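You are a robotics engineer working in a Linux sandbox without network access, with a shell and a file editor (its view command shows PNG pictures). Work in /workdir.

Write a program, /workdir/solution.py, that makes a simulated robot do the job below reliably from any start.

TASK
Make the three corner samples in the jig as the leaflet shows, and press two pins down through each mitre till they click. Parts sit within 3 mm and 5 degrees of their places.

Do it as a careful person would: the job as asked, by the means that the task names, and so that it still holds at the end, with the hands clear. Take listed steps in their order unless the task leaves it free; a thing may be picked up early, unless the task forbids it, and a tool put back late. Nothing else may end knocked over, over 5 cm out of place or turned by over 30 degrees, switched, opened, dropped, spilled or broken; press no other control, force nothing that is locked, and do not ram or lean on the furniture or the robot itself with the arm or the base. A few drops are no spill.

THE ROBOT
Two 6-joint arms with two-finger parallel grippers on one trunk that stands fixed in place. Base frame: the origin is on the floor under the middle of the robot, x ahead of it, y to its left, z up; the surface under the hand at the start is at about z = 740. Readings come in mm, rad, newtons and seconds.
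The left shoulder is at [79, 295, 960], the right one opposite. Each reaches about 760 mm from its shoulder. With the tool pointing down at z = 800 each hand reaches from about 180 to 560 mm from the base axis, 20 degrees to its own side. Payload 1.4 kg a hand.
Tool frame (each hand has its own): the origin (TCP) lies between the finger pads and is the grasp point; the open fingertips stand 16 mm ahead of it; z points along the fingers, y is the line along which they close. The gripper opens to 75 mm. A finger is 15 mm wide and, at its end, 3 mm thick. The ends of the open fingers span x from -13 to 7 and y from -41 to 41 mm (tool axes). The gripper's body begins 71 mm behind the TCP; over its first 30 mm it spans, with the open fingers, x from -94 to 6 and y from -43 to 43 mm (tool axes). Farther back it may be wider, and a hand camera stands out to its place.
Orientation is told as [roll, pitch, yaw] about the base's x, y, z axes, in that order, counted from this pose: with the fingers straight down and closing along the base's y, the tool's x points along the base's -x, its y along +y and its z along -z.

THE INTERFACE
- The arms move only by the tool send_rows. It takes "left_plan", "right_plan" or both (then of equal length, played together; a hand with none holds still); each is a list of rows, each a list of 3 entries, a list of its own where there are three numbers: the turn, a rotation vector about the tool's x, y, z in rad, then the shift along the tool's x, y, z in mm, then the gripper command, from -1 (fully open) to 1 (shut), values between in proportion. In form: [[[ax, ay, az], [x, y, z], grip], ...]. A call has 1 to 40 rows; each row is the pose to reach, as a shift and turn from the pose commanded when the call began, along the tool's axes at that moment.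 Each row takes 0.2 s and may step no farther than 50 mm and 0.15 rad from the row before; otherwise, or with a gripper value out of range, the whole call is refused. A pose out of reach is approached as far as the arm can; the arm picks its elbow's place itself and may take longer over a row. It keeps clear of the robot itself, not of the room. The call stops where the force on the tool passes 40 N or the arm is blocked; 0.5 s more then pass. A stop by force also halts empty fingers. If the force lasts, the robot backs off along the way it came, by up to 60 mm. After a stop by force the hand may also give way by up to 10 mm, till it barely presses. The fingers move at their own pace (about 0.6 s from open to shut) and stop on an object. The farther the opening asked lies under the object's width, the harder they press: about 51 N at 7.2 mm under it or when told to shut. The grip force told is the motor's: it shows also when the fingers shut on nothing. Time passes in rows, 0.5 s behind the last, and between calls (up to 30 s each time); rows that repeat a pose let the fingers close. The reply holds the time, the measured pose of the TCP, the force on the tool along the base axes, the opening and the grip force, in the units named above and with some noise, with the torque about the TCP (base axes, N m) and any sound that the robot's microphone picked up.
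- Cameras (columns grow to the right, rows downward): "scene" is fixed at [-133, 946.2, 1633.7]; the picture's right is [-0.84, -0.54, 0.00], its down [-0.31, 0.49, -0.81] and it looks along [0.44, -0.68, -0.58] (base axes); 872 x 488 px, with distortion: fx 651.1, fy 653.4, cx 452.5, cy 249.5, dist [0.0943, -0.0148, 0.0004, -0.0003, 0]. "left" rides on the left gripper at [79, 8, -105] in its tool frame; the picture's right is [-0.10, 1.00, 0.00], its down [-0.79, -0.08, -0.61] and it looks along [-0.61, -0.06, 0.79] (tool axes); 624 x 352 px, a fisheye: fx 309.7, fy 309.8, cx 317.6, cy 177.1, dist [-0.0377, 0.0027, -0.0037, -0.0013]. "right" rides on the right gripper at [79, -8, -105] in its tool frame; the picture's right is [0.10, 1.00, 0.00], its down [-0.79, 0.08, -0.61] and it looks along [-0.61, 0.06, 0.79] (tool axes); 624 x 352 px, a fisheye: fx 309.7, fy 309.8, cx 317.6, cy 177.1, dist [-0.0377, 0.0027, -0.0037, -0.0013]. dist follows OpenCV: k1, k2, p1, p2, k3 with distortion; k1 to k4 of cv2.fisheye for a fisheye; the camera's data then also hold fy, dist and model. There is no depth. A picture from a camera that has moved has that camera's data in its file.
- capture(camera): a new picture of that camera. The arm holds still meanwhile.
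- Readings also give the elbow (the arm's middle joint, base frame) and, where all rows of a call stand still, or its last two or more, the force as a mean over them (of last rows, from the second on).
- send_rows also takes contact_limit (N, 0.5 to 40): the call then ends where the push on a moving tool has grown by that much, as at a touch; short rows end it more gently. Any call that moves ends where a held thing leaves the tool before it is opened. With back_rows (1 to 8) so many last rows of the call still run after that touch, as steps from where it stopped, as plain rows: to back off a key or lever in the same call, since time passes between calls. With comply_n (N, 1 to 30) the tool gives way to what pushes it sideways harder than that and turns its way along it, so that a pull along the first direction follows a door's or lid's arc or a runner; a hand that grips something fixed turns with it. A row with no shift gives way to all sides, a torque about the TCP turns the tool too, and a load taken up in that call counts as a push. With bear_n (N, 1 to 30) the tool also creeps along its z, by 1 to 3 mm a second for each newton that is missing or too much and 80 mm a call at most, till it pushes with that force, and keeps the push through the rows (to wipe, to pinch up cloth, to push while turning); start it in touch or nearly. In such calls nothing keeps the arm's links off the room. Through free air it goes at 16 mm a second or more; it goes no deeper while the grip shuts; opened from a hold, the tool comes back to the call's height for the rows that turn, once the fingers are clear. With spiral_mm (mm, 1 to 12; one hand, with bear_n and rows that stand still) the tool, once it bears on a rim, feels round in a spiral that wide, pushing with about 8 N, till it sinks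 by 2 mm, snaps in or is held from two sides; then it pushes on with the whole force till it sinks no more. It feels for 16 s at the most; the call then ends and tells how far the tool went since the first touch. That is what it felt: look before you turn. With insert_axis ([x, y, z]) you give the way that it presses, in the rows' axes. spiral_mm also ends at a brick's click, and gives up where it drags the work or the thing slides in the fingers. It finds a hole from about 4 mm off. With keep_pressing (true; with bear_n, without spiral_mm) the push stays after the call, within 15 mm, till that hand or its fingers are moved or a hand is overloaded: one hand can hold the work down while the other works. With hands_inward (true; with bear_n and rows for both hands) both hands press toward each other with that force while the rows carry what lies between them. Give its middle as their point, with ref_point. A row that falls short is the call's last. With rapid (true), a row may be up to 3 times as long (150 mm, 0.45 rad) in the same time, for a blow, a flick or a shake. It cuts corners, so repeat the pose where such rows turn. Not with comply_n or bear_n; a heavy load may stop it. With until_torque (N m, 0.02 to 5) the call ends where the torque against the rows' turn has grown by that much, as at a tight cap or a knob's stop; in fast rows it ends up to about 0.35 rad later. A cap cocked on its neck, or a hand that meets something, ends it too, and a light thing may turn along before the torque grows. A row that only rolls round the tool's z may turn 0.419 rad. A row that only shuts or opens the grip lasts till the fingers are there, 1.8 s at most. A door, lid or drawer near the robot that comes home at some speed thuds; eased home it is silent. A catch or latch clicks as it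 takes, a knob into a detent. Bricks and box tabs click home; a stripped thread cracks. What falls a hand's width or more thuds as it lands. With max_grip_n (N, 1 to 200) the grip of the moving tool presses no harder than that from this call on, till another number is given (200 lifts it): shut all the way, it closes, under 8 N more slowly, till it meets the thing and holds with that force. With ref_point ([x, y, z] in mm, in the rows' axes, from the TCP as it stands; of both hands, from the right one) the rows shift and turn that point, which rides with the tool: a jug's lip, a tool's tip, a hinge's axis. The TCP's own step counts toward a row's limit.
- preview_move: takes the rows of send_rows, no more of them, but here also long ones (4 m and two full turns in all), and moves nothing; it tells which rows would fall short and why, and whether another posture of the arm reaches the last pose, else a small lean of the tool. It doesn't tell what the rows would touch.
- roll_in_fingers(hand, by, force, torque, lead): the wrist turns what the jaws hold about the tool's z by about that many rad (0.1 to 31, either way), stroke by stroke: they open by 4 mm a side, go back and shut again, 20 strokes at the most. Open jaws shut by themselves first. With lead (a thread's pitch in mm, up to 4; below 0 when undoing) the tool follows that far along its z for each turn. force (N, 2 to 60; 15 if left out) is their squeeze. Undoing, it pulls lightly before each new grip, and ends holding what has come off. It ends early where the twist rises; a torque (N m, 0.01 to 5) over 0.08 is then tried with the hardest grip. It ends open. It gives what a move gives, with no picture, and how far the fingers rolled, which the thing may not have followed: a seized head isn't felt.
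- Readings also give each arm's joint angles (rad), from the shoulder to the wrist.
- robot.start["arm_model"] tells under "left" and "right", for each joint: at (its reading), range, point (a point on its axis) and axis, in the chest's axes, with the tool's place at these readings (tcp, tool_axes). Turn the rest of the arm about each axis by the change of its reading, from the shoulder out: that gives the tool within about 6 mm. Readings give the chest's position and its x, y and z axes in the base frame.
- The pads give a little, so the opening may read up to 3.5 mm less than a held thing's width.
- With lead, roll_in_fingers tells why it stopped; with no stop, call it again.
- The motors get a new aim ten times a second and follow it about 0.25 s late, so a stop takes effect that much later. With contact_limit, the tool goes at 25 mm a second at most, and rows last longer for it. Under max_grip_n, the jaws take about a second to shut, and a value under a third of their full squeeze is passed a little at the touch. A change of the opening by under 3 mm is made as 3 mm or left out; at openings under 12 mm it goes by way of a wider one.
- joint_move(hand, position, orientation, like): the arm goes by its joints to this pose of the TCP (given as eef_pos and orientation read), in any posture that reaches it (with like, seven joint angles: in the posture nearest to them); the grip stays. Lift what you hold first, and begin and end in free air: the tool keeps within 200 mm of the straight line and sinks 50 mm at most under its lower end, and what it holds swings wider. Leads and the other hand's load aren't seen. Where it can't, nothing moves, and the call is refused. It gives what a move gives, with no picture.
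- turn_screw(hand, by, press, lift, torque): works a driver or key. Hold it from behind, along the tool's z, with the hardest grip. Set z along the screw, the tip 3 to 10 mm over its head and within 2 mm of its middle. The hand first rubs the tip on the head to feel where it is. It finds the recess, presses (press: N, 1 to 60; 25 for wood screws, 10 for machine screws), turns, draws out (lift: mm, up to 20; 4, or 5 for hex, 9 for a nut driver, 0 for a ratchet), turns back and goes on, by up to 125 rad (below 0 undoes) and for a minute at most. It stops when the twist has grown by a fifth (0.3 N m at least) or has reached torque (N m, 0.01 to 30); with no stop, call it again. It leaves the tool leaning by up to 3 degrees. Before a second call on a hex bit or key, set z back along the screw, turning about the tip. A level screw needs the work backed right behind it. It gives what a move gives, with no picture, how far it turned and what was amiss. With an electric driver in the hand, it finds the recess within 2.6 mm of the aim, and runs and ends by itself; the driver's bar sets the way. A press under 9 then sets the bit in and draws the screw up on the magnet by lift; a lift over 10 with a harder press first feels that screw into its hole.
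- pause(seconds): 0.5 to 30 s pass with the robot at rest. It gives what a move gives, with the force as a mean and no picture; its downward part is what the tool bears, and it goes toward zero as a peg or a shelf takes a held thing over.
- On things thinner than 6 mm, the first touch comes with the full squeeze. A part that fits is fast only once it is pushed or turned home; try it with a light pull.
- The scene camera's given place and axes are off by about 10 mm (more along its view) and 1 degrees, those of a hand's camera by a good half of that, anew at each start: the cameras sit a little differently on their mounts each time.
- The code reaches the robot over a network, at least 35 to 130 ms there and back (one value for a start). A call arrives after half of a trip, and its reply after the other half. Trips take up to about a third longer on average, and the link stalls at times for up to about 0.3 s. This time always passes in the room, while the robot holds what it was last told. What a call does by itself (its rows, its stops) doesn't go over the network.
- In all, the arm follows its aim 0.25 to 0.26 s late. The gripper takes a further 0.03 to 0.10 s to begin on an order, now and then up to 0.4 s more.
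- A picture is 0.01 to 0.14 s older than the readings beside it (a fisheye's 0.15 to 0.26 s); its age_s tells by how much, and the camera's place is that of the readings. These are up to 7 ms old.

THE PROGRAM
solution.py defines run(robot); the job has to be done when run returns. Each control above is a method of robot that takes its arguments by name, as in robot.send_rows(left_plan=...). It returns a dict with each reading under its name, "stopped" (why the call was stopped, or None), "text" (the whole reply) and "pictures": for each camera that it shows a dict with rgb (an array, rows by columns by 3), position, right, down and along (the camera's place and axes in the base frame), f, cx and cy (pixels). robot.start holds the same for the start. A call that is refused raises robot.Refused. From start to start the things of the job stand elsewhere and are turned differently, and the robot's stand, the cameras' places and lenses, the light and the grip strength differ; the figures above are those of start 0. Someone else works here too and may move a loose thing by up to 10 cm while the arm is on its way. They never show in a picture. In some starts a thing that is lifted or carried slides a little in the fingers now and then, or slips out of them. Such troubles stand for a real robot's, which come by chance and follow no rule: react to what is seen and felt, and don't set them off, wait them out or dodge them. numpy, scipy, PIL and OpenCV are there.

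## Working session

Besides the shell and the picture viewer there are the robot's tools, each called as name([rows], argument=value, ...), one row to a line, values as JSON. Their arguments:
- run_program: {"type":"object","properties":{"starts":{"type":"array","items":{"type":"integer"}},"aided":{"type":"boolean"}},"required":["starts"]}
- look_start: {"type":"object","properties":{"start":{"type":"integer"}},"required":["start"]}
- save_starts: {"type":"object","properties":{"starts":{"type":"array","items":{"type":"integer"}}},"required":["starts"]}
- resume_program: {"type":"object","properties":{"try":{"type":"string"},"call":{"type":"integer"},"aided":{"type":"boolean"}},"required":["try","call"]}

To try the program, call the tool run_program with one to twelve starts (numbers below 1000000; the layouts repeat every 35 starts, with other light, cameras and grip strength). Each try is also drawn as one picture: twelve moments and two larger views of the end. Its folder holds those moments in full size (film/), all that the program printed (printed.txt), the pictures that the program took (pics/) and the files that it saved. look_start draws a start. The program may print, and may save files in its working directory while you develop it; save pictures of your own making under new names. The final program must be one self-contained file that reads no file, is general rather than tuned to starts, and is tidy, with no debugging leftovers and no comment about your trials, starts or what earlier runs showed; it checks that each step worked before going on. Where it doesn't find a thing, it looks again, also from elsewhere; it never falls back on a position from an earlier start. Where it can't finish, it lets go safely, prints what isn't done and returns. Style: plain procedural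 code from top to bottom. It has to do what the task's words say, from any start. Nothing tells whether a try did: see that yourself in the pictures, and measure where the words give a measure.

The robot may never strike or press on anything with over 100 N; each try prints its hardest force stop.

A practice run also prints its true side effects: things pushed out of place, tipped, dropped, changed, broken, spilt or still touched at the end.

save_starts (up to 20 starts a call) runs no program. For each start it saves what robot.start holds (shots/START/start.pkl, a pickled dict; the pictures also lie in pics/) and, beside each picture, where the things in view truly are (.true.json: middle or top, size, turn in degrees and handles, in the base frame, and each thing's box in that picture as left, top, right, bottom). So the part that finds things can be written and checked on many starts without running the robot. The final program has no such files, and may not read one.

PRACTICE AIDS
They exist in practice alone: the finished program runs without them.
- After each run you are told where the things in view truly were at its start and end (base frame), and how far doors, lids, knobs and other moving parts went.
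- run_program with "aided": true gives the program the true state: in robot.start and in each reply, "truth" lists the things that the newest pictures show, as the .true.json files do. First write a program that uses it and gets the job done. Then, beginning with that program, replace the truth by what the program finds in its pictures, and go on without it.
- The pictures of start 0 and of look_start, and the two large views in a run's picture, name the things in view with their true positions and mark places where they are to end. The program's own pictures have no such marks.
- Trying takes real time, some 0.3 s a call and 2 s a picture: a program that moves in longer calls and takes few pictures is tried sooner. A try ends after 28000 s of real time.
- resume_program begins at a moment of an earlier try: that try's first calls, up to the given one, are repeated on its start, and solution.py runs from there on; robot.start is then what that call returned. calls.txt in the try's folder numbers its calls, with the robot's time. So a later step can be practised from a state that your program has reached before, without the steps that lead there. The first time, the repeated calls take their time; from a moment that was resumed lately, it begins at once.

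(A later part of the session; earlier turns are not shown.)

```bash
cd /workdir; ls; wc -l src/*.py; cat build.py
```

```text
L
build.py
cz.py
dev
exp
k0.py
k1.py
k2.py
k3.py
lst.py
mont.py
mp.py
ov.py
oz.py
pics
pl.py
pz.py
runs
shots
solution.py
src
src_bak24
src_bak25
src_bak31
src_bak33
src_bak34
src_bak37
start0
t1.py
t10.py
t11.py
t12.py
t13.py
t2.py
t20.py
t21.py
t22.py
t23.py
t24.py
t25.py
t26.py
t27.py
t28.py
t29.py
t3.py
t30.py
t31.py
t32.py
t4.py
t40.py
t41.py
t42.py
t5.py
t50.py
t51.py
t52.py
t53.py
t54.py
t55.py
t56.py
t57.py
t58.py
t59.py
t6.py
t60.py
t61.py
t62.py
t63.py
t64.py
t65.py
t66.py
t67.py
t68.py
t69.py
t7.py
t70.py
t71.py
t72.py
t73.py
t74.py
t75.py
t76.py
t77.py
t78.py
t79.py
t8.py
t80.py
t81.py
t82.py
t83.py
t84.py
t85.py
t86.py
t87.py
t88.py
t89.py
t9.py
t90.py
t91.py
t92.py
t93.py
t94.py
t95.py
t96.py
t97.py
t98.py
t99.py
tg.py
tmp
tr.py
up.py
v
zz.py
   166 src/a_geom.py
   209 src/b_vision.py
   105 src/c_models.py
   363 src/d_arm.py
   357 src/e_plan.py
   291 src/f_find.py
   247 src/g_legs.py
   310 src/h_pins.py
    67 src/i_loose.py
    32 src/j_run.py
  2147 total
import sys,glob
# build.py [experiment.py]  -> solution.py
parts=sorted(glob.glob('/workdir/src/*.py')); s=''.join(open(f).read() for f in parts)
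if len(sys.argv)>1:
    s="import os\nos.environ['OMP_NUM_THREADS']=os.environ['OPENBLAS_NUM_THREADS']='1'\n"+s+'\n'+open('/workdir/dev/hooks.py').read()+'\n'+open(sys.argv[1]).read()
else:
    s=''.join(l for l in s.splitlines(True) if not l.lstrip().startswith('note('))
open('/workdir/solution.py','w').write(s); compile(s,'solution.py','exec')
```

```bash
cd /workdir; cat src/h_pins.py src/j_run.py
```

```text
# ---------------------------------------------------------------- seeing the pins

def summit(scores):
    """The place of the highest score, to a fraction of a cell, and that score."""
    i, j = np.array(np.unravel_index(scores[1:-1, 1:-1].argmax(), np.array(scores.shape) - 2)) + 1
    trios = scores[i - 1:i + 2, j], scores[i, j - 1:j + 2]
    return np.array([i, j]) + [np.clip((a - c) / min(a - 2 * b + c, -1e-6) / 2, -0.5, 0.5) for a, b, c in trios], scores[i, j]


def tip_scores(picture, centre, along):
    """How well a thin bar that runs along a direction ends at each half pixel about centre."""
    v, u = np.meshgrid(np.arange(-24, 24.1, 0.5), np.arange(-18, 18.1, 0.5), indexing='ij')
    uv = centre + v[..., None] * along + u[..., None] * [along[1], -along[0]]
    patch = sample(picture['soft'], uv)
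    stands_out = norm((patch - median_filter(patch, (1, 23, 1))) @ (np.eye(3) * 2 - 1 / 3))
    material = cast(seen_from(picture['pose'], world_items()) + picture['own'], pixel_rays(picture, uv.reshape(-1, 2)))[2]
    seen = cv2.erode((material == MATERIAL['blue']).reshape(u.shape).astype(np.uint8), np.ones((5, 13), np.uint8)) * 1.0
    v, u = np.meshgrid(np.arange(-9, 9.1, 0.5), np.arange(-4.5, 4.6, 0.5), indexing='ij')
    bar, flanks = np.exp(-(u / 1.5) ** 2), (np.abs(u) > 2.4) * 1.0
    end, shaft, beyond, beside = [correlate(stands_out * seen, w) / (correlate(seen, w) + 0.1 * w.sum()) for w in (
        bar * (v < 0) * (v > -3.1), bar * (v < 0), bar * (v > 0) * (v < 3.1), flanks * (v < 3))]
    scores = np.minimum(end, 1.3 * shaft) - beyond + 0.5 * (np.minimum(shaft, 1.3 * end) - 2 * beside)
    return (scores * cv2.erode(seen, np.ones((9, 1), np.uint8)))[20:-20, 18:-18]


def correct_tip(pin, rates, miss, noise):
    """Takes a measurement into what is known of a held pin's tip."""
    gain = pin['doubt'] @ rates.T @ np.linalg.inv(rates @ pin['doubt'] @ rates.T + noise ** 2 * np.eye(len(miss)))
    pin['tip'], pin['doubt'] = pin['tip'] + gain @ miss, pin['doubt'] - gain @ rates @ pin['doubt']


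def loosen_tip(pin, across, along):
    shank = np.outer(*[unit(pin['tip'] - pin['head'])] * 2)
    pin['doubt'] = pin['doubt'] + across ** 2 * (np.eye(3) - shank) + along ** 2 * shank


def see_tip(hand, pin, picture):
    """Measures the held pin's tip against the blue of the board. Tells whether it was seen."""
    view = inv(S[hand]['mount'])
    end = pin['tip'] - 1.0 * unit(pin['tip'] - pin['head'])  # the very point is too thin to show
    centre, head = project(picture, apply(view, [end, pin['head']]))
    along = unit(centre - head)
    rates = np.array([along, [along[1], -along[0]]]) @ (project(picture, apply(view, end + 0.01 * np.eye(3))) - centre).T / 0.01
    place, score = summit(tip_scores(picture, centre, along))
    note('    tip', DEV['n'], place / 2 - [14, 9], '%.0f' % score)
    if score > 10:
        correct_tip(pin, rates, place / 2 - [14, 9], 0.3)
    return score > 10


def see_hole(picture, name, pin):
    """Measures a hole in a sample's top, unless the hand or the pin hides it."""
    view, hole = inv(picture['pose']), S['holes'][name]
    shank = project(picture, apply(view @ picture['tool'], np.linspace(pin['head'], pin['tip'], 20)))
    hidden = cast(picture['own'], unit(apply(view, hole + grid([-2.5, 2.5], [-2.5, 2.5], [0]))))[1].max() >= 0
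    if hidden or norm(shank - project(picture, apply(view, hole))).min() < 6.5:
        return
    patch = sample(picture['soft'], project(picture, apply(view, hole + grid(*[np.arange(-4, 4.1, 0.25)] * 2, [0]))))
    odd = (norm(patch - np.median(patch, 0)) / norm(np.median(patch, 0))).reshape(33, 33)
    place, strength = summit((cv2.GaussianBlur(odd, (0, 0), 2.5) - cv2.GaussianBlur(odd, (0, 0), 7))[8:-8, 8:-8])
    if strength > 0.06 and np.abs(place - 8).max() < 7.4:
        S['holes'][name] = hole + np.r_[place * 0.25 - 2, 0] * min(strength / 0.2, 0.85)
    note('    hole', DEV['n'], place * 0.25 - 2, '%.2f' % strength, (S['holes'][name] - [JIG_X, STATION_Y[name[0]] + HOLES_Y[name[1]], 0])[:2])


# ---------------------------------------------------------------- handling the pins

HEAD_IN_HAND = np.array([1.5, 0.0, 11.5])
SHOULDER = np.eye(6)[1]
PIN_SEARCH = [(0, 0), (0, 0), (-1.3, 0), (1.3, 0), (0, 1.2), (0, -1.2), (0, 0), (-2.4, 0), (-1.2, 1.2), (-1.2, -1.2),
              (1.2, 1.2), (1.2, -1.2), (2.4, 0), (0, 0)]
PRESS_SEARCH = [0, 0, -1, 0, -2, 1, -1, 0]


def pin_yaw(world, hand, head, pitch, heights):
    """The least cost, and its yaw, for a pitched tool that has a pin's head at these heights over a place."""
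    towards, best = head - apply(inv(S['board']), (60, 300 * SIDE[hand], 0)), (np.inf, 0.0)
    for turn in (0, 0.3, -0.3, 0.6, -0.6, 1.0, -1.0):
        yaw = np.arctan2(towards[1], towards[0]) + turn
        T = tool_pose(head, yaw, pitch) @ shift(-HEAD_IN_HAND)
        way = [joints_for(hand, shift(height * UP) @ T) for height in heights]
        if any(q is None for q in way):
            continue
        cost = 0.3 * turn ** 2 + 0.3 * yaw ** 2 + max(map(posture_cost, way))
        if cost < best[0] and clearance(world, hand_solids(shift(min(heights) * UP) @ T, 12)) > 0.5:
            best = cost, yaw
    return best


def plan_pin(k, name):
    """The hand and its pitch for a pin and a hole, with its yaw at each of them. None if no hand reaches both."""
    world, least, plan = obstacles(), np.inf, None
    for pitch in np.arange(0, 1.01, 0.1):
        lean_cost = 4 * pitch ** 2 + 20 * max(pitch - 0.6, 0) ** 2
        for hand in HANDS if lean_cost < least else ():
            cost, yaw = pin_yaw(world, hand, S['holes'][name] + PIN_LENGTH * UP, pitch, (-14, 16))
            pick_cost, pick_yaw = pin_yaw(world, hand, S['pins'][k], pitch, (0, 30))
            if lean_cost + cost + 0.4 * pick_cost < least:
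                least, plan = lean_cost + cost + 0.4 * pick_cost, (hand, pitch, pick_yaw, yaw)
    return plan


def holds_pin(hand):
    return 1.0 < S[hand]['gap'] < 5


def take_pin(hand, k, yaw, pitch):
    """Draws a pin from the strip by its head. Gives what is known of it in the tool's frame, or None."""
    top = S['pins'][k]
    T = tool_pose(top, yaw, pitch) @ shift(-HEAD_IN_HAND)
    for lower in (0, 1, 2):
        S[hand]['opening'] = 14.0
        move_to(hand, shift(30 * UP) @ T)
        look(hand)
        slide_to(hand, T)
        for _ in range(2):
            settle(hand, shift(-lower * UP) @ T, HEAD_IN_HAND, (0.8, 0.8, 0.02), 6)
            tool = look(hand)['tool']
        head, tip = apply(inv(tool), [top, top - PIN_LENGTH * UP]) * [1, 0, 1]
        set_gap(hand, 0.0)
        if not holds_pin(hand):
            set_gap(hand, 14.0)
        slide_to(hand, shift(22 * UP) @ T, 5)
        note('  take', k, 'gap', S[hand]['gap'], apply(inv(tool), top))
        if holds_pin(hand):
            S['pins'][k], pin = None, {'head': head, 'tip': tip, 'doubt': np.zeros((3, 3))}
            loosen_tip(pin, 1.5, 0.4)
            return pin
    return None


def inspect_pin(hand, pin, R, y):
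    """Holds the pin before the blue between the strip and the jig, with the tool turned to R, and measures its tip."""
    ray = R @ unit(pin['tip'] - S[hand]['mount'][:3, 3])
    for distance in (85, 110):
        tip = np.array([-8, y + 50 * ray[1], 0]) - distance * ray
        if move_to(hand, pose(R, tip) @ shift(-pin['tip'])) and holds_pin(hand) and see_tip(hand, pin, look(hand)):
            return


def upright_turn(hand, pin, name, yaw, pitch):
    """The tool's turn that stands the held pin upright over its hole, as nearly as the arm allows."""
    shank = pin['tip'] - pin['head']
    for more in np.linspace(np.clip(np.arctan2(shank[0], shank[2]) - pitch, -0.35, 0.35), 0, 4):
        R = tool_pose(UP, yaw, pitch + more)[:3, :3]
        if all(joints_for(hand, pose(R, S['holes'][name] + height * UP) @ shift(-pin['head'])) is not None for height in (7, 41)):
            break
    return R


def shoulder_fall(hand, point):
    """The way that a point of the tool rises with the shoulder, for each mm of height, and the mm that it sinks per rad."""
    rate = board_jacobian(hand, point)[:3, 1]
    return rate / rate[2], -rate[2]


def aim_over(hand, point, R, name, aside, pin=None):
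    """Holds a point of the tool where the shoulder alone will bring it down on a hole. Gives its height, or None."""
    for attempt in range(10):
        picture = look(hand)
        if pin and not holds_pin(hand):
            break
        if pin:
            see_hole(picture, name, pin)
        place, slope = apply(picture['tool'], point), shoulder_fall(hand, point)[0]
        miss = S['holes'][name] + aside + 4.5 * slope - place
        across = (miss - slope * miss[2])[:2]
        if norm(across) < 0.4 + 0.08 * attempt and abs(miss[2]) < 2.5:
            note('   aimed', attempt, DEV['n'], across, aside, pin_truth(name))
            return place[2] - SAMPLE_TOP
        settle(hand, pose(R, apply(tool_now(hand), point) + miss) @ shift(-point), point, (0.35, 1.8, 0.06), 5, slope)
        rest(hand)
    note('   aimed X', DEV['n'], [0, 0])
    return None


def dip(hand, point, depth):
    """Lowers a point of the tool softly, by the shoulder alone."""
    start = S[hand]['q'] + friction_lead(hand, SHOULDER)
    parts = np.linspace(0, depth, int(depth / 1.5) + 2)
    send(hand, [start + SHOULDER * part / shoulder_fall(hand, point)[1] for part in parts])


def seen_over(hand, point, name):
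    """Where a point of the pushing tool is seen, counted from a hole."""
    return apply(look(hand, True)['tool'], point) - S['holes'][name]


def land(hand, point, name, height, level):
    """Lowers a point of the tool from a height till it rests, or is well under a level. Gives where it is seen then."""
    for _ in range(3):
        dip(hand, point, 4 + np.clip(height - level, 0, 9))
        place = seen_over(hand, point, name)
        note('   dip', DEV['n'], place, S[hand]['force'], pin_truth(name))
        if place[2] < level - 4 or place[2] > height - 0.8:
            break
        height = place[2]
    return place


def sink_pin(hand, pin, name, R):
    """Leads the pin on with a light push, swaying it where it catches. Tells whether it is halfway down its hole.

    A pin in its hole bears the push somewhere on the way; one that has folded aside lets the fingers come right down.
    """
    T, height, bore = pose(R, S['holes'][name]) @ shift(-pin['head']), seen_over(hand, pin['head'], name)[2], False
    for turn in range(24):
        if height < (13.5 if bore else 8.5) or height > 20.5 and turn > 3 or not holds_pin(hand):
            break
        circle = [rot_z(2.1 * (turn + part)) @ (min(0.3 + 0.3 * turn, 3), 0, height - 2) for part in (0.5, 1)]
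        follow(hand, [joints_toward(hand, shift(place) @ T) for place in circle],
               leading(hand, pin['head'], -(1 if height > 20.5 else 2.5) * UP))
        before, height = height, seen_over(hand, pin['head'], name)[2]
        bore |= 8.5 < height < 20.5 and before - height < 1.2
        note('   sink', turn, apply(DEV['T'], pin['head']) - S['holes'][name], S[hand]['force'], pin_truth(name))
    return bore and height < 13.5


def enter_hole(hand, pin, name, R, aside):
    """Brings the held pin halfway down its hole. Tells whether it got there; if not, it is lifted out again."""
    move_to(hand, pose(R, S['holes'][name] + 16 * UP) @ shift(-pin['tip']))
    height = aim_over(hand, pin['tip'], R, name, aside, pin)
    if height is not None and -9.5 < land(hand, pin['tip'], name, height, 0)[2] < -1.3 and sink_pin(hand, pin, name, R):
        return True
    tool = look(hand, True)['tool']
    depth = SAMPLE_TOP - apply(tool, pin['tip'])[2]
    if abs(depth) < 1.3:
        correct_tip(pin, tool[2:3, :3], np.array([depth]), 0.4)
    loosen_tip(pin, 0.8 + 0.3 * max(depth, 0), 0.1 + 0.15 * min(abs(depth), 4))
    ease(hand)
    slide_to(hand, shift((max(depth, 0) + 10) * UP) @ tool_now(hand), 3)
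    return False


def push_down(hand, point, name, lowest, most):
    """Pushes harder and harder with a point of the tool, till it clicks or is as low as it can get. Gives its height."""
    arm, lead, start = S[hand], leading(hand, point, -UP), tool_now(hand)
    q, top = joints_toward(hand, shift(-2 * UP) @ start), apply(start, point)[2] - SAMPLE_TOP
    for force in range(4, most + 1, 4):
        went = send(hand, between(hand, arm['aim'], q + lead * force, 6) + [q + lead * force])
        height = seen_over(hand, point, name)[2]
        note('   push', force, apply(DEV['T'], point) - S['holes'][name], arm['force'], arm['gap'], pin_truth(name), extra())
        if S['clicked'] or height < lowest or not went:
            break
    if went:
        send(hand, between(hand, arm['aim'], joints_toward(hand, shift((height - top) * UP) @ start), 20))
    ease(hand)
    return height


def press_pin(hand, name, height, R, aside):
    """Presses a pin that stands so high with the lowest edge of the shut fingertips, if that comes down on its head."""
    edge = np.array([np.clip(0.3 - 16 * R[2, 0], 0, 6), 0, 16])
    slide_to(hand, pose(R, S['holes'][name] + (height + 12) * UP) @ shift(-edge))
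    set_gap(hand, 0.0)
    rest(hand)
    start = aim_over(hand, edge, R, name, aside + height * UP)
    if start is not None and norm((land(hand, edge, name, start, height) - aside)[:2]) < 2:
        push_down(hand, edge, name, 0.6, 24)
    ease(hand)


def drive_pin(hand, pin, name, R, yaw, pitch):
    """Pushes an entered pin down by its head as far as the fingers let it, and presses it home. Tells whether it clicked."""
    ease(hand)
    T = pose(R, S['holes'][name] + seen_over(hand, pin['head'], name)[2] * UP) @ shift(-pin['head'])
    settle(hand, T, pin['head'], (0.6, 2, 0.05), 4)
    height = max(push_down(hand, pin['head'], name, 7.5, 16), 6)
    note('   after', DEV['n'], height, pin_truth(name))
    set_gap(hand, 12.0)
    for aside in PRESS_SEARCH:
        slide_to(hand, shift(8 * UP) @ tool_now(hand))
        if S['clicked']:
            break
        press_pin(hand, name, height, tool_pose(UP, yaw, pitch)[:3, :3], rot_z(yaw) @ (aside, 0, 0))
        note('   pressed', DEV['n'], S['clicked'], pin_truth(name))
    slide_to(hand, shift(14 * UP) @ tool_now(hand))
    return S['clicked']


def lay_down_pin(hand, pin, R, y):
    """Lets go of a pin just over the board."""
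    move_to(hand, pose(R, (-20, y, 25)) @ shift(-pin['tip']))
    slide_to(hand, pose(R, (-20, y, 1)) @ shift(-pin['tip']))
    set_gap(hand, 14.0)
    back_off(hand)


def set_pin(k, name):
    """Brings a pin from the strip through a hole. Tells whether it clicked home."""
    plan = plan_pin(k, name)
    note('pin', name, plan and (plan[0], np.round(plan[1:], 2)), 't %.0f' % S['reply']['clock'], DEV.update(hole=name) or '')
    if plan is None:
        return False
    hand, pitch, pick_yaw, yaw = plan
    park(OTHER[hand])
    pin, S['clicked'], taken = take_pin(hand, k, pick_yaw, pitch), False, tool_pose(UP, pick_yaw, pitch)[:3, :3]
    for aside in PIN_SEARCH if pin else ():
        inspect_pin(hand, pin, taken, PIN_PLACES[k][1])
        if not holds_pin(hand):
            note('  PIN LOST', extra())
            return False
        R = upright_turn(hand, pin, name, yaw, pitch)
        if enter_hole(hand, pin, name, R, rot_z(yaw) @ (*aside, 0)):
            return drive_pin(hand, pin, name, R, yaw, pitch)
    if pin:
        lay_down_pin(hand, pin, taken, PIN_PLACES[k][1])
    return False


# ---------------------------------------------------------------- the job

def station_legs(colour):
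    return [leg for leg in S['legs'] if leg['colour'] == colour]


def do_job():
    """The leaflet's steps: the uprights, the lying legs, the outer pins and the inner pins."""
    survey()
    for kind in LEG_AXES:
        for colour in 2 * LEG_COLOURS:
            upright, lying = station_legs(colour)
            leg = upright if kind == 'upright' else lying
            if not leg['seated'] and (leg is upright or upright['seated']):
                seat_leg(leg)
    from_left = sorted(S['holes'], key=lambda name: -S['holes'][name][1])
    for name in S['holes']:
        if all(leg['seated'] for leg in station_legs(name[0])) and set_pin(from_left.index(name), name):
            S['pinned'].append(name)


def run(robot):
    begin(robot)
    do_job()
    for hand in HANDS:
        park(hand)
    undone = [f"the {leg['colour']} {leg['kind']} leg is not in the jig" for leg in S['legs'] if not leg['seated']]
    undone += [f"the {colour} sample's {('outer', 'inner')[k]} pin is not home" for colour, k in S['holes']
               if (colour, k) not in S['pinned']]
    print('Not done: ' + '; '.join(undone) + '.' if undone else 'All three samples are made and pinned.')
```

```bash
cd /workdir; cat src/a_geom.py src/b_vision.py src/c_models.py
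```

```text
"""Makes three mitred corner samples in the pinning jig and pins them.

Lengths are in mm. The world frame is the job board's: its origin is the middle of the board's top, x points away
from the robot and y to the robot's left. Every picture of a hand's camera is matched against a solid model of the
board, which tells where the hand truly is; legs and pins are measured in the same pictures.
"""
import cv2
import numpy as np
from scipy.ndimage import correlate, gaussian_filter, map_coordinates, median_filter
from scipy.spatial import ConvexHull
from scipy.spatial.transform import Rotation

S = {}  # all that the program knows about the robot and the job
HANDS = ('left', 'right')
SIDE = {'left': 1.0, 'right': -1.0}
OTHER = {'left': 'right', 'right': 'left'}
EYE = np.eye(4)
UP = np.array([0.0, 0.0, 1.0])


# ---------------------------------------------------------------- poses

def rot_x(a):
    c, s = np.cos(a), np.sin(a)
    return np.array([[1, 0, 0], [0, c, -s], [0, s, c]])


def rot_y(a):
    c, s = np.cos(a), np.sin(a)
    return np.array([[c, 0, s], [0, 1, 0], [-s, 0, c]])


def rot_z(a):
    c, s = np.cos(a), np.sin(a)
    return np.array([[c, -s, 0], [s, c, 0], [0, 0, 1]])


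def rot_vec(w):
    return cv2.Rodrigues(np.array(w, float))[0]


def vec_of(R):
    return Rotation.from_matrix(R).as_rotvec()


def pose(R, p=(0, 0, 0)):
    T = np.eye(4)
    T[:3, :3], T[:3, 3] = R, p
    return T


def shift(p):
    return pose(np.eye(3), p)


def inv(T):
    return pose(T[:3, :3].T, -T[:3, :3].T @ T[:3, 3])


def apply(T, P):
    return np.asarray(P, float) @ T[:3, :3].T + T[:3, 3]


def twist(x):
    return pose(rot_vec(x[3:]), x[:3])


def untwist(T):
    return np.r_[T[:3, 3], vec_of(T[:3, :3])]


def nudged(T, x):
    """T shifted by x[:3] and turned about its own origin by x[3:], both in the outer axes."""
    return pose(rot_vec(x[3:]) @ T[:3, :3], T[:3, 3] + x[:3])


def offset(T, base):
    """The x with nudged(base, x) == T."""
    return np.r_[T[:3, 3] - base[:3, 3], vec_of(T[:3, :3] @ base[:3, :3].T)]


def turned_about(point, w):
    R = rot_vec(w)
    return pose(R, point - R @ point)


def norm(v):
    return np.linalg.norm(v, axis=-1)


def unit(v):
    v = np.asarray(v, float)
    return v / (norm(v)[..., None] + 1e-12)


def grid(*axes):
    return np.stack(np.meshgrid(*axes, indexing='ij'), -1).reshape(-1, len(axes))


def firmness(*spread):
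    return np.diag(1 / np.array(spread, float) ** 2)


# ---------------------------------------------------------------- the arms' geometry

DOWN = np.diag([-1.0, 1.0, -1.0])
JOINT_LOW = np.array([-2.583, -1.536, 0.40, -1.536, 0.035, -2.059])
JOINT_HIGH = np.array([3.019, 2.059, 3.054, 1.536, 3.107, 2.059])
TCP_FROM_WRIST = np.array([44, 0, 166.3])


def tool_pose(p, yaw=0.0, pitch=0.0):
    """Fingers down, leant away from the robot by pitch and then turned about the vertical by yaw."""
    return pose(rot_z(yaw) @ rot_y(-pitch) @ DOWN, p)


def chain(hand, q):
    """The tool's pose in the base frame, and a point on each joint's axis with that axis."""
    s = -SIDE[hand]
    A = rot_z(s * q[0])
    foot = np.array([60, -s * 300, 960.0])
    shoulder = foot + A @ [20, 0, 0]
    elbow = shoulder + A @ rot_y(q[1]) @ [0, 0, 264]
    cuff = elbow + A @ rot_y(q[1] + q[2] - np.pi / 2) @ [245, 0, 60]
    D = A @ rot_y(q[1] + q[2] + q[3] - np.pi)
    wrist = cuff + D @ [0, 0, -74]
    F = D @ rot_x(-s * (q[4] - np.pi / 2))
    R = F @ rot_z(-s * q[5]) @ DOWN
    axes = np.array([s * A[:, 2], A[:, 1], A[:, 1], A[:, 1], -s * D[:, 0], -s * F[:, 2]])
    return pose(R, wrist + R @ TCP_FROM_WRIST), np.array([foot, shoulder, elbow, cuff, wrist, wrist]), axes


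def forward(hand, q):
    return chain(hand, q)[0]


def inverse(hand, T):
    """Joint angles for tool poses in the base frame. Where the arm is too short, the elbow's is out of range."""
    s, M, fore = -SIDE[hand], T[..., :3, :3] @ DOWN, np.hypot(245, 60)
    x, y, z = np.moveaxis(T[..., :3, 3] - T[..., :3, :3] @ TCP_FROM_WRIST - [60, -s * 300, 960], -1, 0)
    heading = np.arctan2(y, x)
    aside = np.cos(heading)[..., None] * M[..., 1, :] - np.sin(heading)[..., None] * M[..., 0, :]
    lean = np.arctan2(np.cos(heading) * M[..., 0, 2] + np.sin(heading) * M[..., 1, 2], M[..., 2, 2])
    x, z = np.hypot(x, y) + 74 * np.sin(lean) - 20, z + 74 * np.cos(lean)
    r = np.clip(np.hypot(x, z), 20, 263.999 + fore)
    q1 = np.arctan2(x, z) - np.arccos((r * r + 264 ** 2 - fore ** 2) / (2 * r * 264))
    q2 = np.arccos((r * r - 264 ** 2 - fore ** 2) / (2 * 264 * fore)) + np.arctan2(60, 245)
    return np.stack([s * heading, q1, q2, lean + np.pi - q1 - q2, np.pi / 2 + s * np.arcsin(aside[..., 2] * 0.999999),
                     -s * np.arctan2(aside[..., 0], aside[..., 1])], -1)


def joint_margins(q):
    return np.minimum(q - JOINT_LOW, JOINT_HIGH - q)


def jacobian(hand, q, point=(0, 0, 0)):
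    """How a point of the tool moves, and the tool turns, with each joint (base axes)."""
    T, points, axes = chain(hand, q)
    return np.vstack([np.cross(axes, apply(T, point) - points).T, axes.T])


def gravity_torques(hand, q):
    T, points, axes = chain(hand, q)
    centres = np.array([points[1:3].mean(0), points[2:4].mean(0), points[3], points[4], apply(T, [-40, 0, -100])])
    weights = np.outer([1.4, 1.0, 0.45, 0.4, 0.65], -9.81e-3 * UP)
    return np.array([axes[j] @ np.cross(centres - points[j], weights)[max(j - 1, 0):].sum(0) for j in range(6)])


# ---------------------------------------------------------------- solids, as the cameras see them

COLOURS = {'blue': (115, 145, 178), 'green': (95, 135, 112), 'wood': (190, 150, 100), 'black': (55, 55, 57),
           'grey': (128, 130, 134), 'red': (110, 52, 58), 'cut': (135, 130, 120), 'hand': (62, 60, 60),
           'brown': (66, 52, 47), 'gold': (150, 125, 70), 'silver': (125, 130, 130),
           'grey patch': (170, 170, 175), 'red patch': (165, 55, 60), 'unknown': (120, 120, 120)}
MATERIAL = {name: k for k, name in enumerate(COLOURS)}
LOG_COLOUR = np.log(np.array(list(COLOURS.values()), float))


def box(x0, x1, y0, y1, z0, z1):
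    return grid([x0, x1], [y0, y1], [z0, z1]).astype(float)


def prism(axis, a0, a1, profile):
    return np.array([np.insert(np.array(p, float), axis, a) for a in (a0, a1) for p in profile])


def make_body(solids, step=5.0):
    """From convex solids (corners, material): their planes, and points along the edges that show."""
    planes, points, directions, materials = [], [], [], []
    for corners, material in solids:
        faces = []
        for face in ConvexHull(corners).equations:
            if not any(np.abs(face - known).max() < 1e-3 for known in faces):
                faces.append(face)
        faces = np.array(faces)
        planes.append(faces)
        on = np.abs(corners @ faces[:, :3].T + faces[:, 3]) < 2e-3
        for i, j in zip(*np.nonzero(np.tril(on.astype(int) @ on.T >= 2, -1))):
            along = corners[j] - corners[i]
            n = round(norm(along) / (step if norm(along) < 300 else 2 * step) + 0.3)
            points += [corners[i] + along * (k + 0.5) / n for k in range(n)]
            directions += [unit(along)] * n
            materials += [material] * n
    most = max(len(faces) for faces in planes)
    planes = np.array([faces[np.arange(most) % len(faces)] for faces in planes])
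    points, directions = np.array(points), np.array(directions)
    a = unit(np.cross(directions, [0.31, 0.53, 0.79]))
    b = np.cross(directions, a)
    buried = sum((depths(planes, points + 0.04 * (a * np.cos(t) + b * np.sin(t))) < 0).any(1)
                 for t in np.arange(36) * np.pi / 18)
    keep = (buried != 18) & (buried < 35) & (np.array(materials) != 'green')
    keep &= np.isin(np.arange(len(points)), np.unique(points.round(1), axis=0, return_index=True)[1])
    low, high = np.array([c.min(0) for c, _ in solids]), np.array([c.max(0) for c, _ in solids])
    return {'planes': planes, 'low': low, 'high': high, 'centre': (low + high) / 2, 'radius': norm(high - low) / 2,
            'material': np.array([[MATERIAL[m]] * most for _, m in solids]), 'points': points[keep],
            'directions': directions[keep], 'concave': buried[keep] > 18,
            'corners': np.array([c[np.arange(12) % len(c)] for c, _ in solids]),
            'frame': np.vstack([points[keep]] + [c for c, _ in solids])}


def depths(planes, points):
    """For each point and convex solid, how far the point lies outside the solid's farthest face."""
    flat = planes.reshape(-1, 4)
    return (points @ flat[:, :3].T + flat[:, 3]).reshape(len(points), *planes.shape[:2]).max(2)


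def cast(items, rays):
    """The first hit of each ray among items (body, pose in the camera's frame): distance, item, material, normal."""
    distance, who = np.full(len(rays), np.inf), np.full(len(rays), -1)
    material, normal = np.full(len(rays), MATERIAL['unknown']), np.zeros((len(rays), 3))
    for k, (body, T) in enumerate(items):
        origin, local = inv(T)[:3, 3], rays @ T[:3, :3]
        centres = body['centre'] - origin
        ahead = local @ centres.T
        ray, solid = np.nonzero(((centres ** 2).sum(1) - ahead ** 2 < body['radius'] ** 2) & (ahead > -body['radius']))
        if not len(ray):
            continue
        planes = body['planes']
        rate = np.einsum('ikc,ic->ik', planes[solid, :, :3], local[ray])
        rate[np.abs(rate) < 1e-9] = 1e-9
        t = -(planes[:, :, :3] @ origin + planes[:, :, 3])[solid] / rate
        face = np.where(rate < 0, t, -np.inf).argmax(1)
        entry = t[np.arange(len(ray)), face]
        hit = np.nonzero((entry < np.where(rate > 0, t, np.inf).min(1)) & (entry > 0) & (entry < distance[ray]))[0]
        hit = hit[np.argsort(-entry[hit])]
        distance[ray[hit]], who[ray[hit]] = entry[hit], k
        material[ray[hit]] = body['material'][solid[hit], face[hit]]
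        normal[ray[hit]] = planes[solid[hit], face[hit], :3] @ T[:3, :3].T
    return distance, who, material, normal


def prepared(picture):
    axes = np.array([picture['right'], picture['down'], picture['along']]).T
    u, _, v = np.linalg.svd(axes)
    return dict(picture, soft=cv2.GaussianBlur(picture['rgb'].astype(np.float32), (0, 0), 0.7),
                told=pose(u @ v, picture['position']), up=axes[2])


def project(picture, P):
    k, r = picture['dist'], np.hypot(P[..., 0], P[..., 1]) + 1e-9
    if picture['model'] == 'fisheye':
        t = np.minimum(np.arctan2(r, P[..., 2]), 1.45)
        scale = t * np.polyval([k[3], k[2], k[1], k[0], 1], t * t) / r
    else:
        z = np.maximum(P[..., 2], 0.7 * r)
        scale = np.polyval([k[4], k[1], k[0], 1], (r / z) ** 2) / z
    return P[..., :2] * scale[..., None] * [picture['f'], picture['fy']] + [picture['cx'], picture['cy']]


def pixel_rays(picture, uv):
    focal = np.array([picture['f'], picture['fy']])
    a = (np.asarray(uv, float) - [picture['cx'], picture['cy']]) / focal
    for _ in range(7):
        r = norm(a)[..., None] + 1e-9
        if picture['model'] == 'fisheye':
            rays = np.concatenate([a / r * np.sin(r), np.cos(r)], -1)
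        else:
            rays = unit(np.concatenate([a, np.ones_like(r)], -1))
        a = a + 0.97 * (uv - project(picture, rays)) / focal
    return rays


def in_frame(picture, uv):
    height, width = picture['rgb'].shape[:2]
    inside = (np.abs(uv[..., 0] - width / 2) < width / 2 - 3) & (np.abs(uv[..., 1] - height / 2) < height / 2 - 3)
    return inside & ((picture['model'] != 'fisheye') | (norm(uv - [picture['cx'], picture['cy']]) < 297))


def sample(image, uv):
    flat = uv.reshape(-1, 2).astype(np.float32)
    padded = np.vstack([flat, np.zeros((1000 - len(flat) % 1000, 2), np.float32)]).reshape(-1, 1000, 2)
    values = cv2.remap(image, padded, None, cv2.INTER_LINEAR, borderMode=cv2.BORDER_REPLICATE)
    return values.reshape(-1, *image.shape[2:])[:len(flat)].reshape(uv.shape[:-1] + image.shape[2:])


def find_edges(picture, items, k, reach):
    """For the visible edge points of item k: the likeliest edges of the picture within reach pixels across them."""
    body, T = items[k]
    P = apply(T, body['points'])
    index = np.nonzero(in_frame(picture, project(picture, P)))[0]
    index = index[cast(items, unit(P[index]))[0] > norm(P[index]) - 0.7]
    P, along = P[index], body['directions'][index] @ T[:3, :3].T
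    uv, rays, across = project(picture, P), unit(P), np.cross(unit(P), along)
    tangent = unit(project(picture, P + 0.1 * along) - uv)
    normal = tangent[:, ::-1] * [1, -1]
    normal *= np.sign(((project(picture, P + 0.1 * across) - uv) * normal).sum(1))[:, None]

    # What the model shows on either side tells whether an edge is to be expected, and in which colours.
    distance, who, material, facing = [
        a.reshape(4, len(P), *a.shape[1:]) for a in
        cast(items, np.vstack([unit(rays + unit(across) * s / picture['f']) for s in (-2.2, -0.4, 0.4, 2.2)]))]
    alike = (material[1:] == material[:-1]) & (who[1:] == who[:-1])
    same_face = alike & (((facing[1:] * facing[:-1]).sum(2) > 0.99) | (who[1:] < 0))
    colour = LOG_COLOUR[material] + np.log(0.62 + 0.38 * np.clip(facing @ picture['up'], -0.3, 1))[..., None]
    expected, outline, clean = colour[2] - colour[1], material[1] != material[2], same_face[0] & same_face[2]
    unknown = (material[1:3] == MATERIAL['unknown']).any(0)
    use = (norm(across) > 0.25) & ~same_face[1] & ((who == k) | (distance > 0.98 * norm(P) - 1)).all(0)
    use &= outline if reach > 8 or body.get('outline only') else clean | outline & alike[0] & alike[2]
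    worth = np.where(outline, 1.0, np.where(np.abs(expected[:, 0]) > 0.15, 0.6, 0.3)) * np.where(clean, 1, 0.4)
    worth *= np.where(unknown, 0.4, 1) * np.where(body['concave'][index] & ~outline, 0.3, 1)
    index, uv, normal, tangent, expected, worth, unknown = [
        a[use] for a in (index, uv, normal, tangent, expected, worth, unknown)]

    g = 2 if reach < 8 else 1
    steps = np.arange(-(reach + 3) * g, (reach + 3) * g + 1) / g
    line = uv[:, None] + steps[:, None] * normal[:, None]
    profile = sum(sample(picture['soft'], line + t * tangent[:, None]) for t in (-1.5, 0, 1.5)) / 3
    slope = norm(profile[:, 2 * g:] - profile[:, :-2 * g])
    before, peak, after = [slope[:, g + d:slope.shape[1] - g + d] for d in (-1, 0, 1)]
    at = steps[2 * g:-2 * g] + np.clip((before - after) / np.minimum(before - 2 * peak + after, -1e-6), -1, 1) / 2 / g
    change = np.log(profile[:, 4 * g:] + 8) - np.log(profile[:, :-4 * g] + 8)
    light, light_due = change.mean(2), expected.mean(1)[:, None]
    tint, tint_due = change - light[..., None], (expected - light_due)[:, None]
    likely = np.exp(-0.5 * (norm(tint - 0.8 * tint_due) / (0.13 + 0.3 * norm(tint_due))) ** 2)
    likely *= np.where((light * light_due < 0) & (np.abs(light_due) > 0.15) & (norm(tint_due) < 0.3), 0.15, 1)
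    weight = np.where(unknown[:, None], 0.7, likely) * peak ** 2 / (peak ** 2 + 14.0 ** 2)
    weight *= (peak >= before) & (peak > after) & in_frame(picture, line[:, 2 * g:-2 * g])
    best = np.argsort(-weight, axis=1)[:, :4]
    return {'points': body['points'][index], 'normal': normal, 'worth': worth,
            'at': (uv * normal).sum(1)[:, None] + np.take_along_axis(at, best, 1),
            'weight': np.take_along_axis(weight, best, 1)}


def match_edges(picture, edges, T, sigma):
    """Each edge point's place across its edge, its miss in pixels and its weight, with the body at T."""
    place = (project(picture, apply(T, edges['points'])) * edges['normal']).sum(1)
    miss = edges['at'] - place[:, None]
    weight = edges['weight'] / (1 + (miss / sigma) ** 2 / 2) ** 2
    best = np.arange(len(place)), weight.argmax(1)
    return place, miss[best], weight[best] * edges['worth']


def refine(X, views, prior, reaches):
    """Moves the pose X till the model's edges lie on the pictures' edges.

    views(X) lists (picture, items in its camera's frame, the items that count); prior is the firmness of X as given.
    Gives the pose, the share of the expected edges that was found, how much was expected, and the firmness gained.
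    """
    start = X
    for reach in reaches:
        found = [(v, k, find_edges(picture, items, k, reach))
                 for v, (picture, items, counted) in enumerate(views(X)) for k in counted]
        for sigma in np.geomspace(reach / 1.5, max(0.55, reach / 5), 4):
            now, varied = views(X), [views(X @ twist(x)) for x in np.eye(6) * 1e-4]
            gained, pull, share, due = np.zeros((6, 6)), np.zeros(6), 0.0, 1e-6
            for v, k, edges in found:
                picture = now[v][0]
                place, miss, weight = match_edges(picture, edges, now[v][1][k][1], sigma)
                moved = project(picture, np.array([apply(other[v][1][k][1], edges['points']) for other in varied]))
                J = ((moved * edges['normal']).sum(2) - place) / 1e-4
                gained += (J * weight) @ J.T / sigma ** 2
                pull += (J * weight) @ miss / sigma ** 2
                share, due = share + weight.sum(), due + edges['worth'].sum()
            X = X @ twist(np.linalg.solve(gained + prior, pull - prior @ untwist(inv(start) @ X)))
    return {'pose': X, 'score': share / due, 'due': due, 'gained': gained}


# ---------------------------------------------------------------- the things of the job

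LEG_COLOURS = ('red', 'grey', 'black')
STATION_Y = {'red': -125.0, 'grey': 0.0, 'black': 125.0}
BEADS = {'red': 'gold', 'grey': 'grey', 'black': 'silver'}
LEG_AXES = {'upright': [0, 1, 2], 'lying': [0, 2, 1]}  # the axes along its thickness, its width and its length
JIG_X = 60.4
POCKET_RIM, CHANNEL_RIM, SAMPLE_TOP = 56.4, 98.7, 111.5
HOLES_Y = (43.0, 34.0)  # along a lying leg, from its middle
PIN_PLACES = [np.array([-60.0, 100.0 - 40 * k, 25.0]) for k in range(6)]  # the tops of their heads
PIN_LENGTH = 25.0


def wall(axis, a0, a1, inner, outer, z0, z1):
    """A wall along an axis, with a lead-in on its inner side."""
    lead = inner + 2.1 * np.sign(outer - inner)
    return prism(axis, a0, a1, [(inner, z0), (outer, z0), (outer, z1), (lead, z1), (inner, z1 - 2.3)])


def board_body():
    wood = [box(-71.8, -47.6, -112.2, 112.2, 0, 11.6)]
    for x, inward in ((6.1, 1), (114.4, -1)):
        for s in (1, -1):
            wood += [box(x, x + 30.3 * inward, 204.2 * s, 198.9 * s, 0, 5.7),
                     box(x, x + 5.3 * inward, 198.9 * s, 173.9 * s, 0, 5.7)]
    for x, y in ((-90, 300), (-5, 370), (80, 335)):
        for s in (1, -1):
            wood += [wall(0, x - 17.4, x + 17.4, y + 15.1 * s, y + 23.1 * s, 0, 21.8),
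                     wall(1, y - 15.1, y + 15.1, x + 9.4 * s, x + 17.4 * s, 0, 21.8),
                     wall(1, -368.2, -290.5, x + 0.4 + 9.4 * s, x + 0.4 + 17.4 * s, 0, 24.7)]
        wood += [wall(0, x - 9, x + 9.8, -360.2, -368.2, 0, 24.7), box(x - 9, x + 9.8, -360.2, -290.5, 0, 7.1),
                 box(x + 2.3, x + 9.8, -360.2, -290.5, 7.1, 13.4)]
    flat = [(box(-164.5, 164.5, -429.6, 429.6, -9, 0), 'blue'), (box(-215, 420, -440, 440, -40, -9), 'green')]
    return make_body(flat + [(corners, 'wood') for corners in wood])


def jig_body():
    x, half, outer = JIG_X, 9.43, 17.4
    wood, patches = [box(15.5, 104.7, -194.9, 194.9, 0, 11.4)], []
    for colour, y in STATION_Y.items():
        wood += [wall(0, x - outer, x + outer, y + 50.3, y + 58.2, 11.4, POCKET_RIM),
                 box(x - outer, x + outer, y - 57.9, y + 19.7, 11.4, 81.4),
                 box(x + 1.95, x + half, y - 50, y + 19.7, 81.4, 87.3),
                 wall(0, x - half, x + half, y - 50, y - 57.9, 81.4, CHANNEL_RIM)]
        for s in (1, -1):
            wood += [wall(1, y + 19.7, y + 50.3, x + half * s, x + outer * s, 11.4, POCKET_RIM),
                     wall(1, y - 57.9, y + 19.7, x + half * s, x + outer * s, 81.4, CHANNEL_RIM)]
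        patches.append((box(20.5, 36.5, y - 25, y + 15, 11.4, 11.7), 'black' if colour == 'black' else colour + ' patch'))
    return make_body([(corners, 'wood') for corners in wood] + patches)


def leg_body(kind, colour):
    """A leg about its middle, with the axes that it has in the jig."""
    order = LEG_AXES[kind]
    profile = ([(0, 0), (23.8, 0), (23.8, 15.4), (20.7, 17.7), (0, 17.7)],
               [(23.8, 8), (29.8, 8), (29.8, 11), (23.8, 15.4)])  # (from the outer face, from the back)
    body = make_body([(np.array([(9 - v, 15 - u, a) for u, v in part for a in (-50, 50 - u)])[:, order], colour)
                      for part in profile], step=2.5)
    back, outer, end = np.moveaxis(body['planes'][:, :, order], -1, 0)
    if colour == 'red':
        body['material'][(back > 0.9) | (outer < -0.9)] = MATERIAL['brown']
    body['material'][0, (back[0] < -0.7) & (outer[0] < -0.4)] = MATERIAL[BEADS[colour]]
    body['material'][np.abs(end) > 0.5] = MATERIAL['cut']
    return body


def seat(leg):
    """Where a leg belongs."""
    y = STATION_Y[leg['colour']]
    middle = (JIG_X, y + 35, SAMPLE_TOP - 50) if leg['kind'] == 'upright' else (JIG_X, y, SAMPLE_TOP - 15)
    return S['jig'] @ shift(middle)


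def finger_body(side):
    # Each section: z, the near and the far edge's x, the pad's y at those edges, and the back's y.
    sections = [(16, 6.5, -5.9, 0, 0, 2.8), (-10.7, 6.4, -28.5, 0, 0.7, 7.6), (-40.7, 6.5, -56.3, 1.4, 2.8, 20),
                (-53, 6.8, -80, 2, 3.6, 23.2)]
    rings = [np.array([(near, a, z), (near, back, z), (far, b, z), (far, b + 0.7 * (back - a), z)]) * [1, side, 1]
             for z, near, far, a, b, back in sections]
    return dict(make_body([(np.vstack(pair), 'hand') for pair in zip(rings, rings[1:])], step=2.5), **{'outline only': True})


def build_models():
    S['board body'], S['jig body'] = board_body(), jig_body()
    S['leg body'] = {(kind, colour): leg_body(kind, colour) for kind in ('upright', 'lying') for colour in LEG_COLOURS}
    S['finger body'] = {side: finger_body(side) for side in (1, -1)}
    S['root body'] = {side: make_body([(box(-94, 9, 2 * side, 25 * side, -75, -53.01), 'hand')], 8) for side in (1, -1)}
    S['palm body'] = make_body([(box(-96, 14, -50, 50, -100, -66), 'hand')], 8)
    S['pin body'] = make_body([(box(-2, 2, -2, 2, -PIN_LENGTH, 0), 'hand')])
    S['housing body'] = make_body([(box(*sides), 'hand') for sides in (
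        (-99, 14, -52, 52, -104, -53), (-81, -7, -37, 37, -205, -104), (14, 65, -16, 16, -122, -94),
        (61, 105, -26, 26, -134, -88))], 12)
    S['shelf body'] = make_body([(box(-200, 150, -420, 420, 600, 905), 'hand')], 12)
    S['room body'] = make_body([(box(-215, 700, -900, 900, -60, -9), 'green'), (box(-215, 0, 495, 680, -9, 25), 'green'),
                                (prism(1, -220, 220, [(225, -9), (430, -9), (430, 256), (350, 256)]), 'wood')], 12)
    S['unseen body'] = make_body([(box(-215, 260, -470, 520, -9, 100), 'green')])
    S['grasps'] = {kind: leg_grasps(kind) for kind in LEG_AXES}


def hand_items(T, gap):
    """The fingers, their roots and the palm of a tool at T."""
    return [(S[part][side], T @ shift((0, side * gap / 2, 0))) for part in ('finger body', 'root body')
            for side in (1, -1)] + [(S['palm body'], T)]
```

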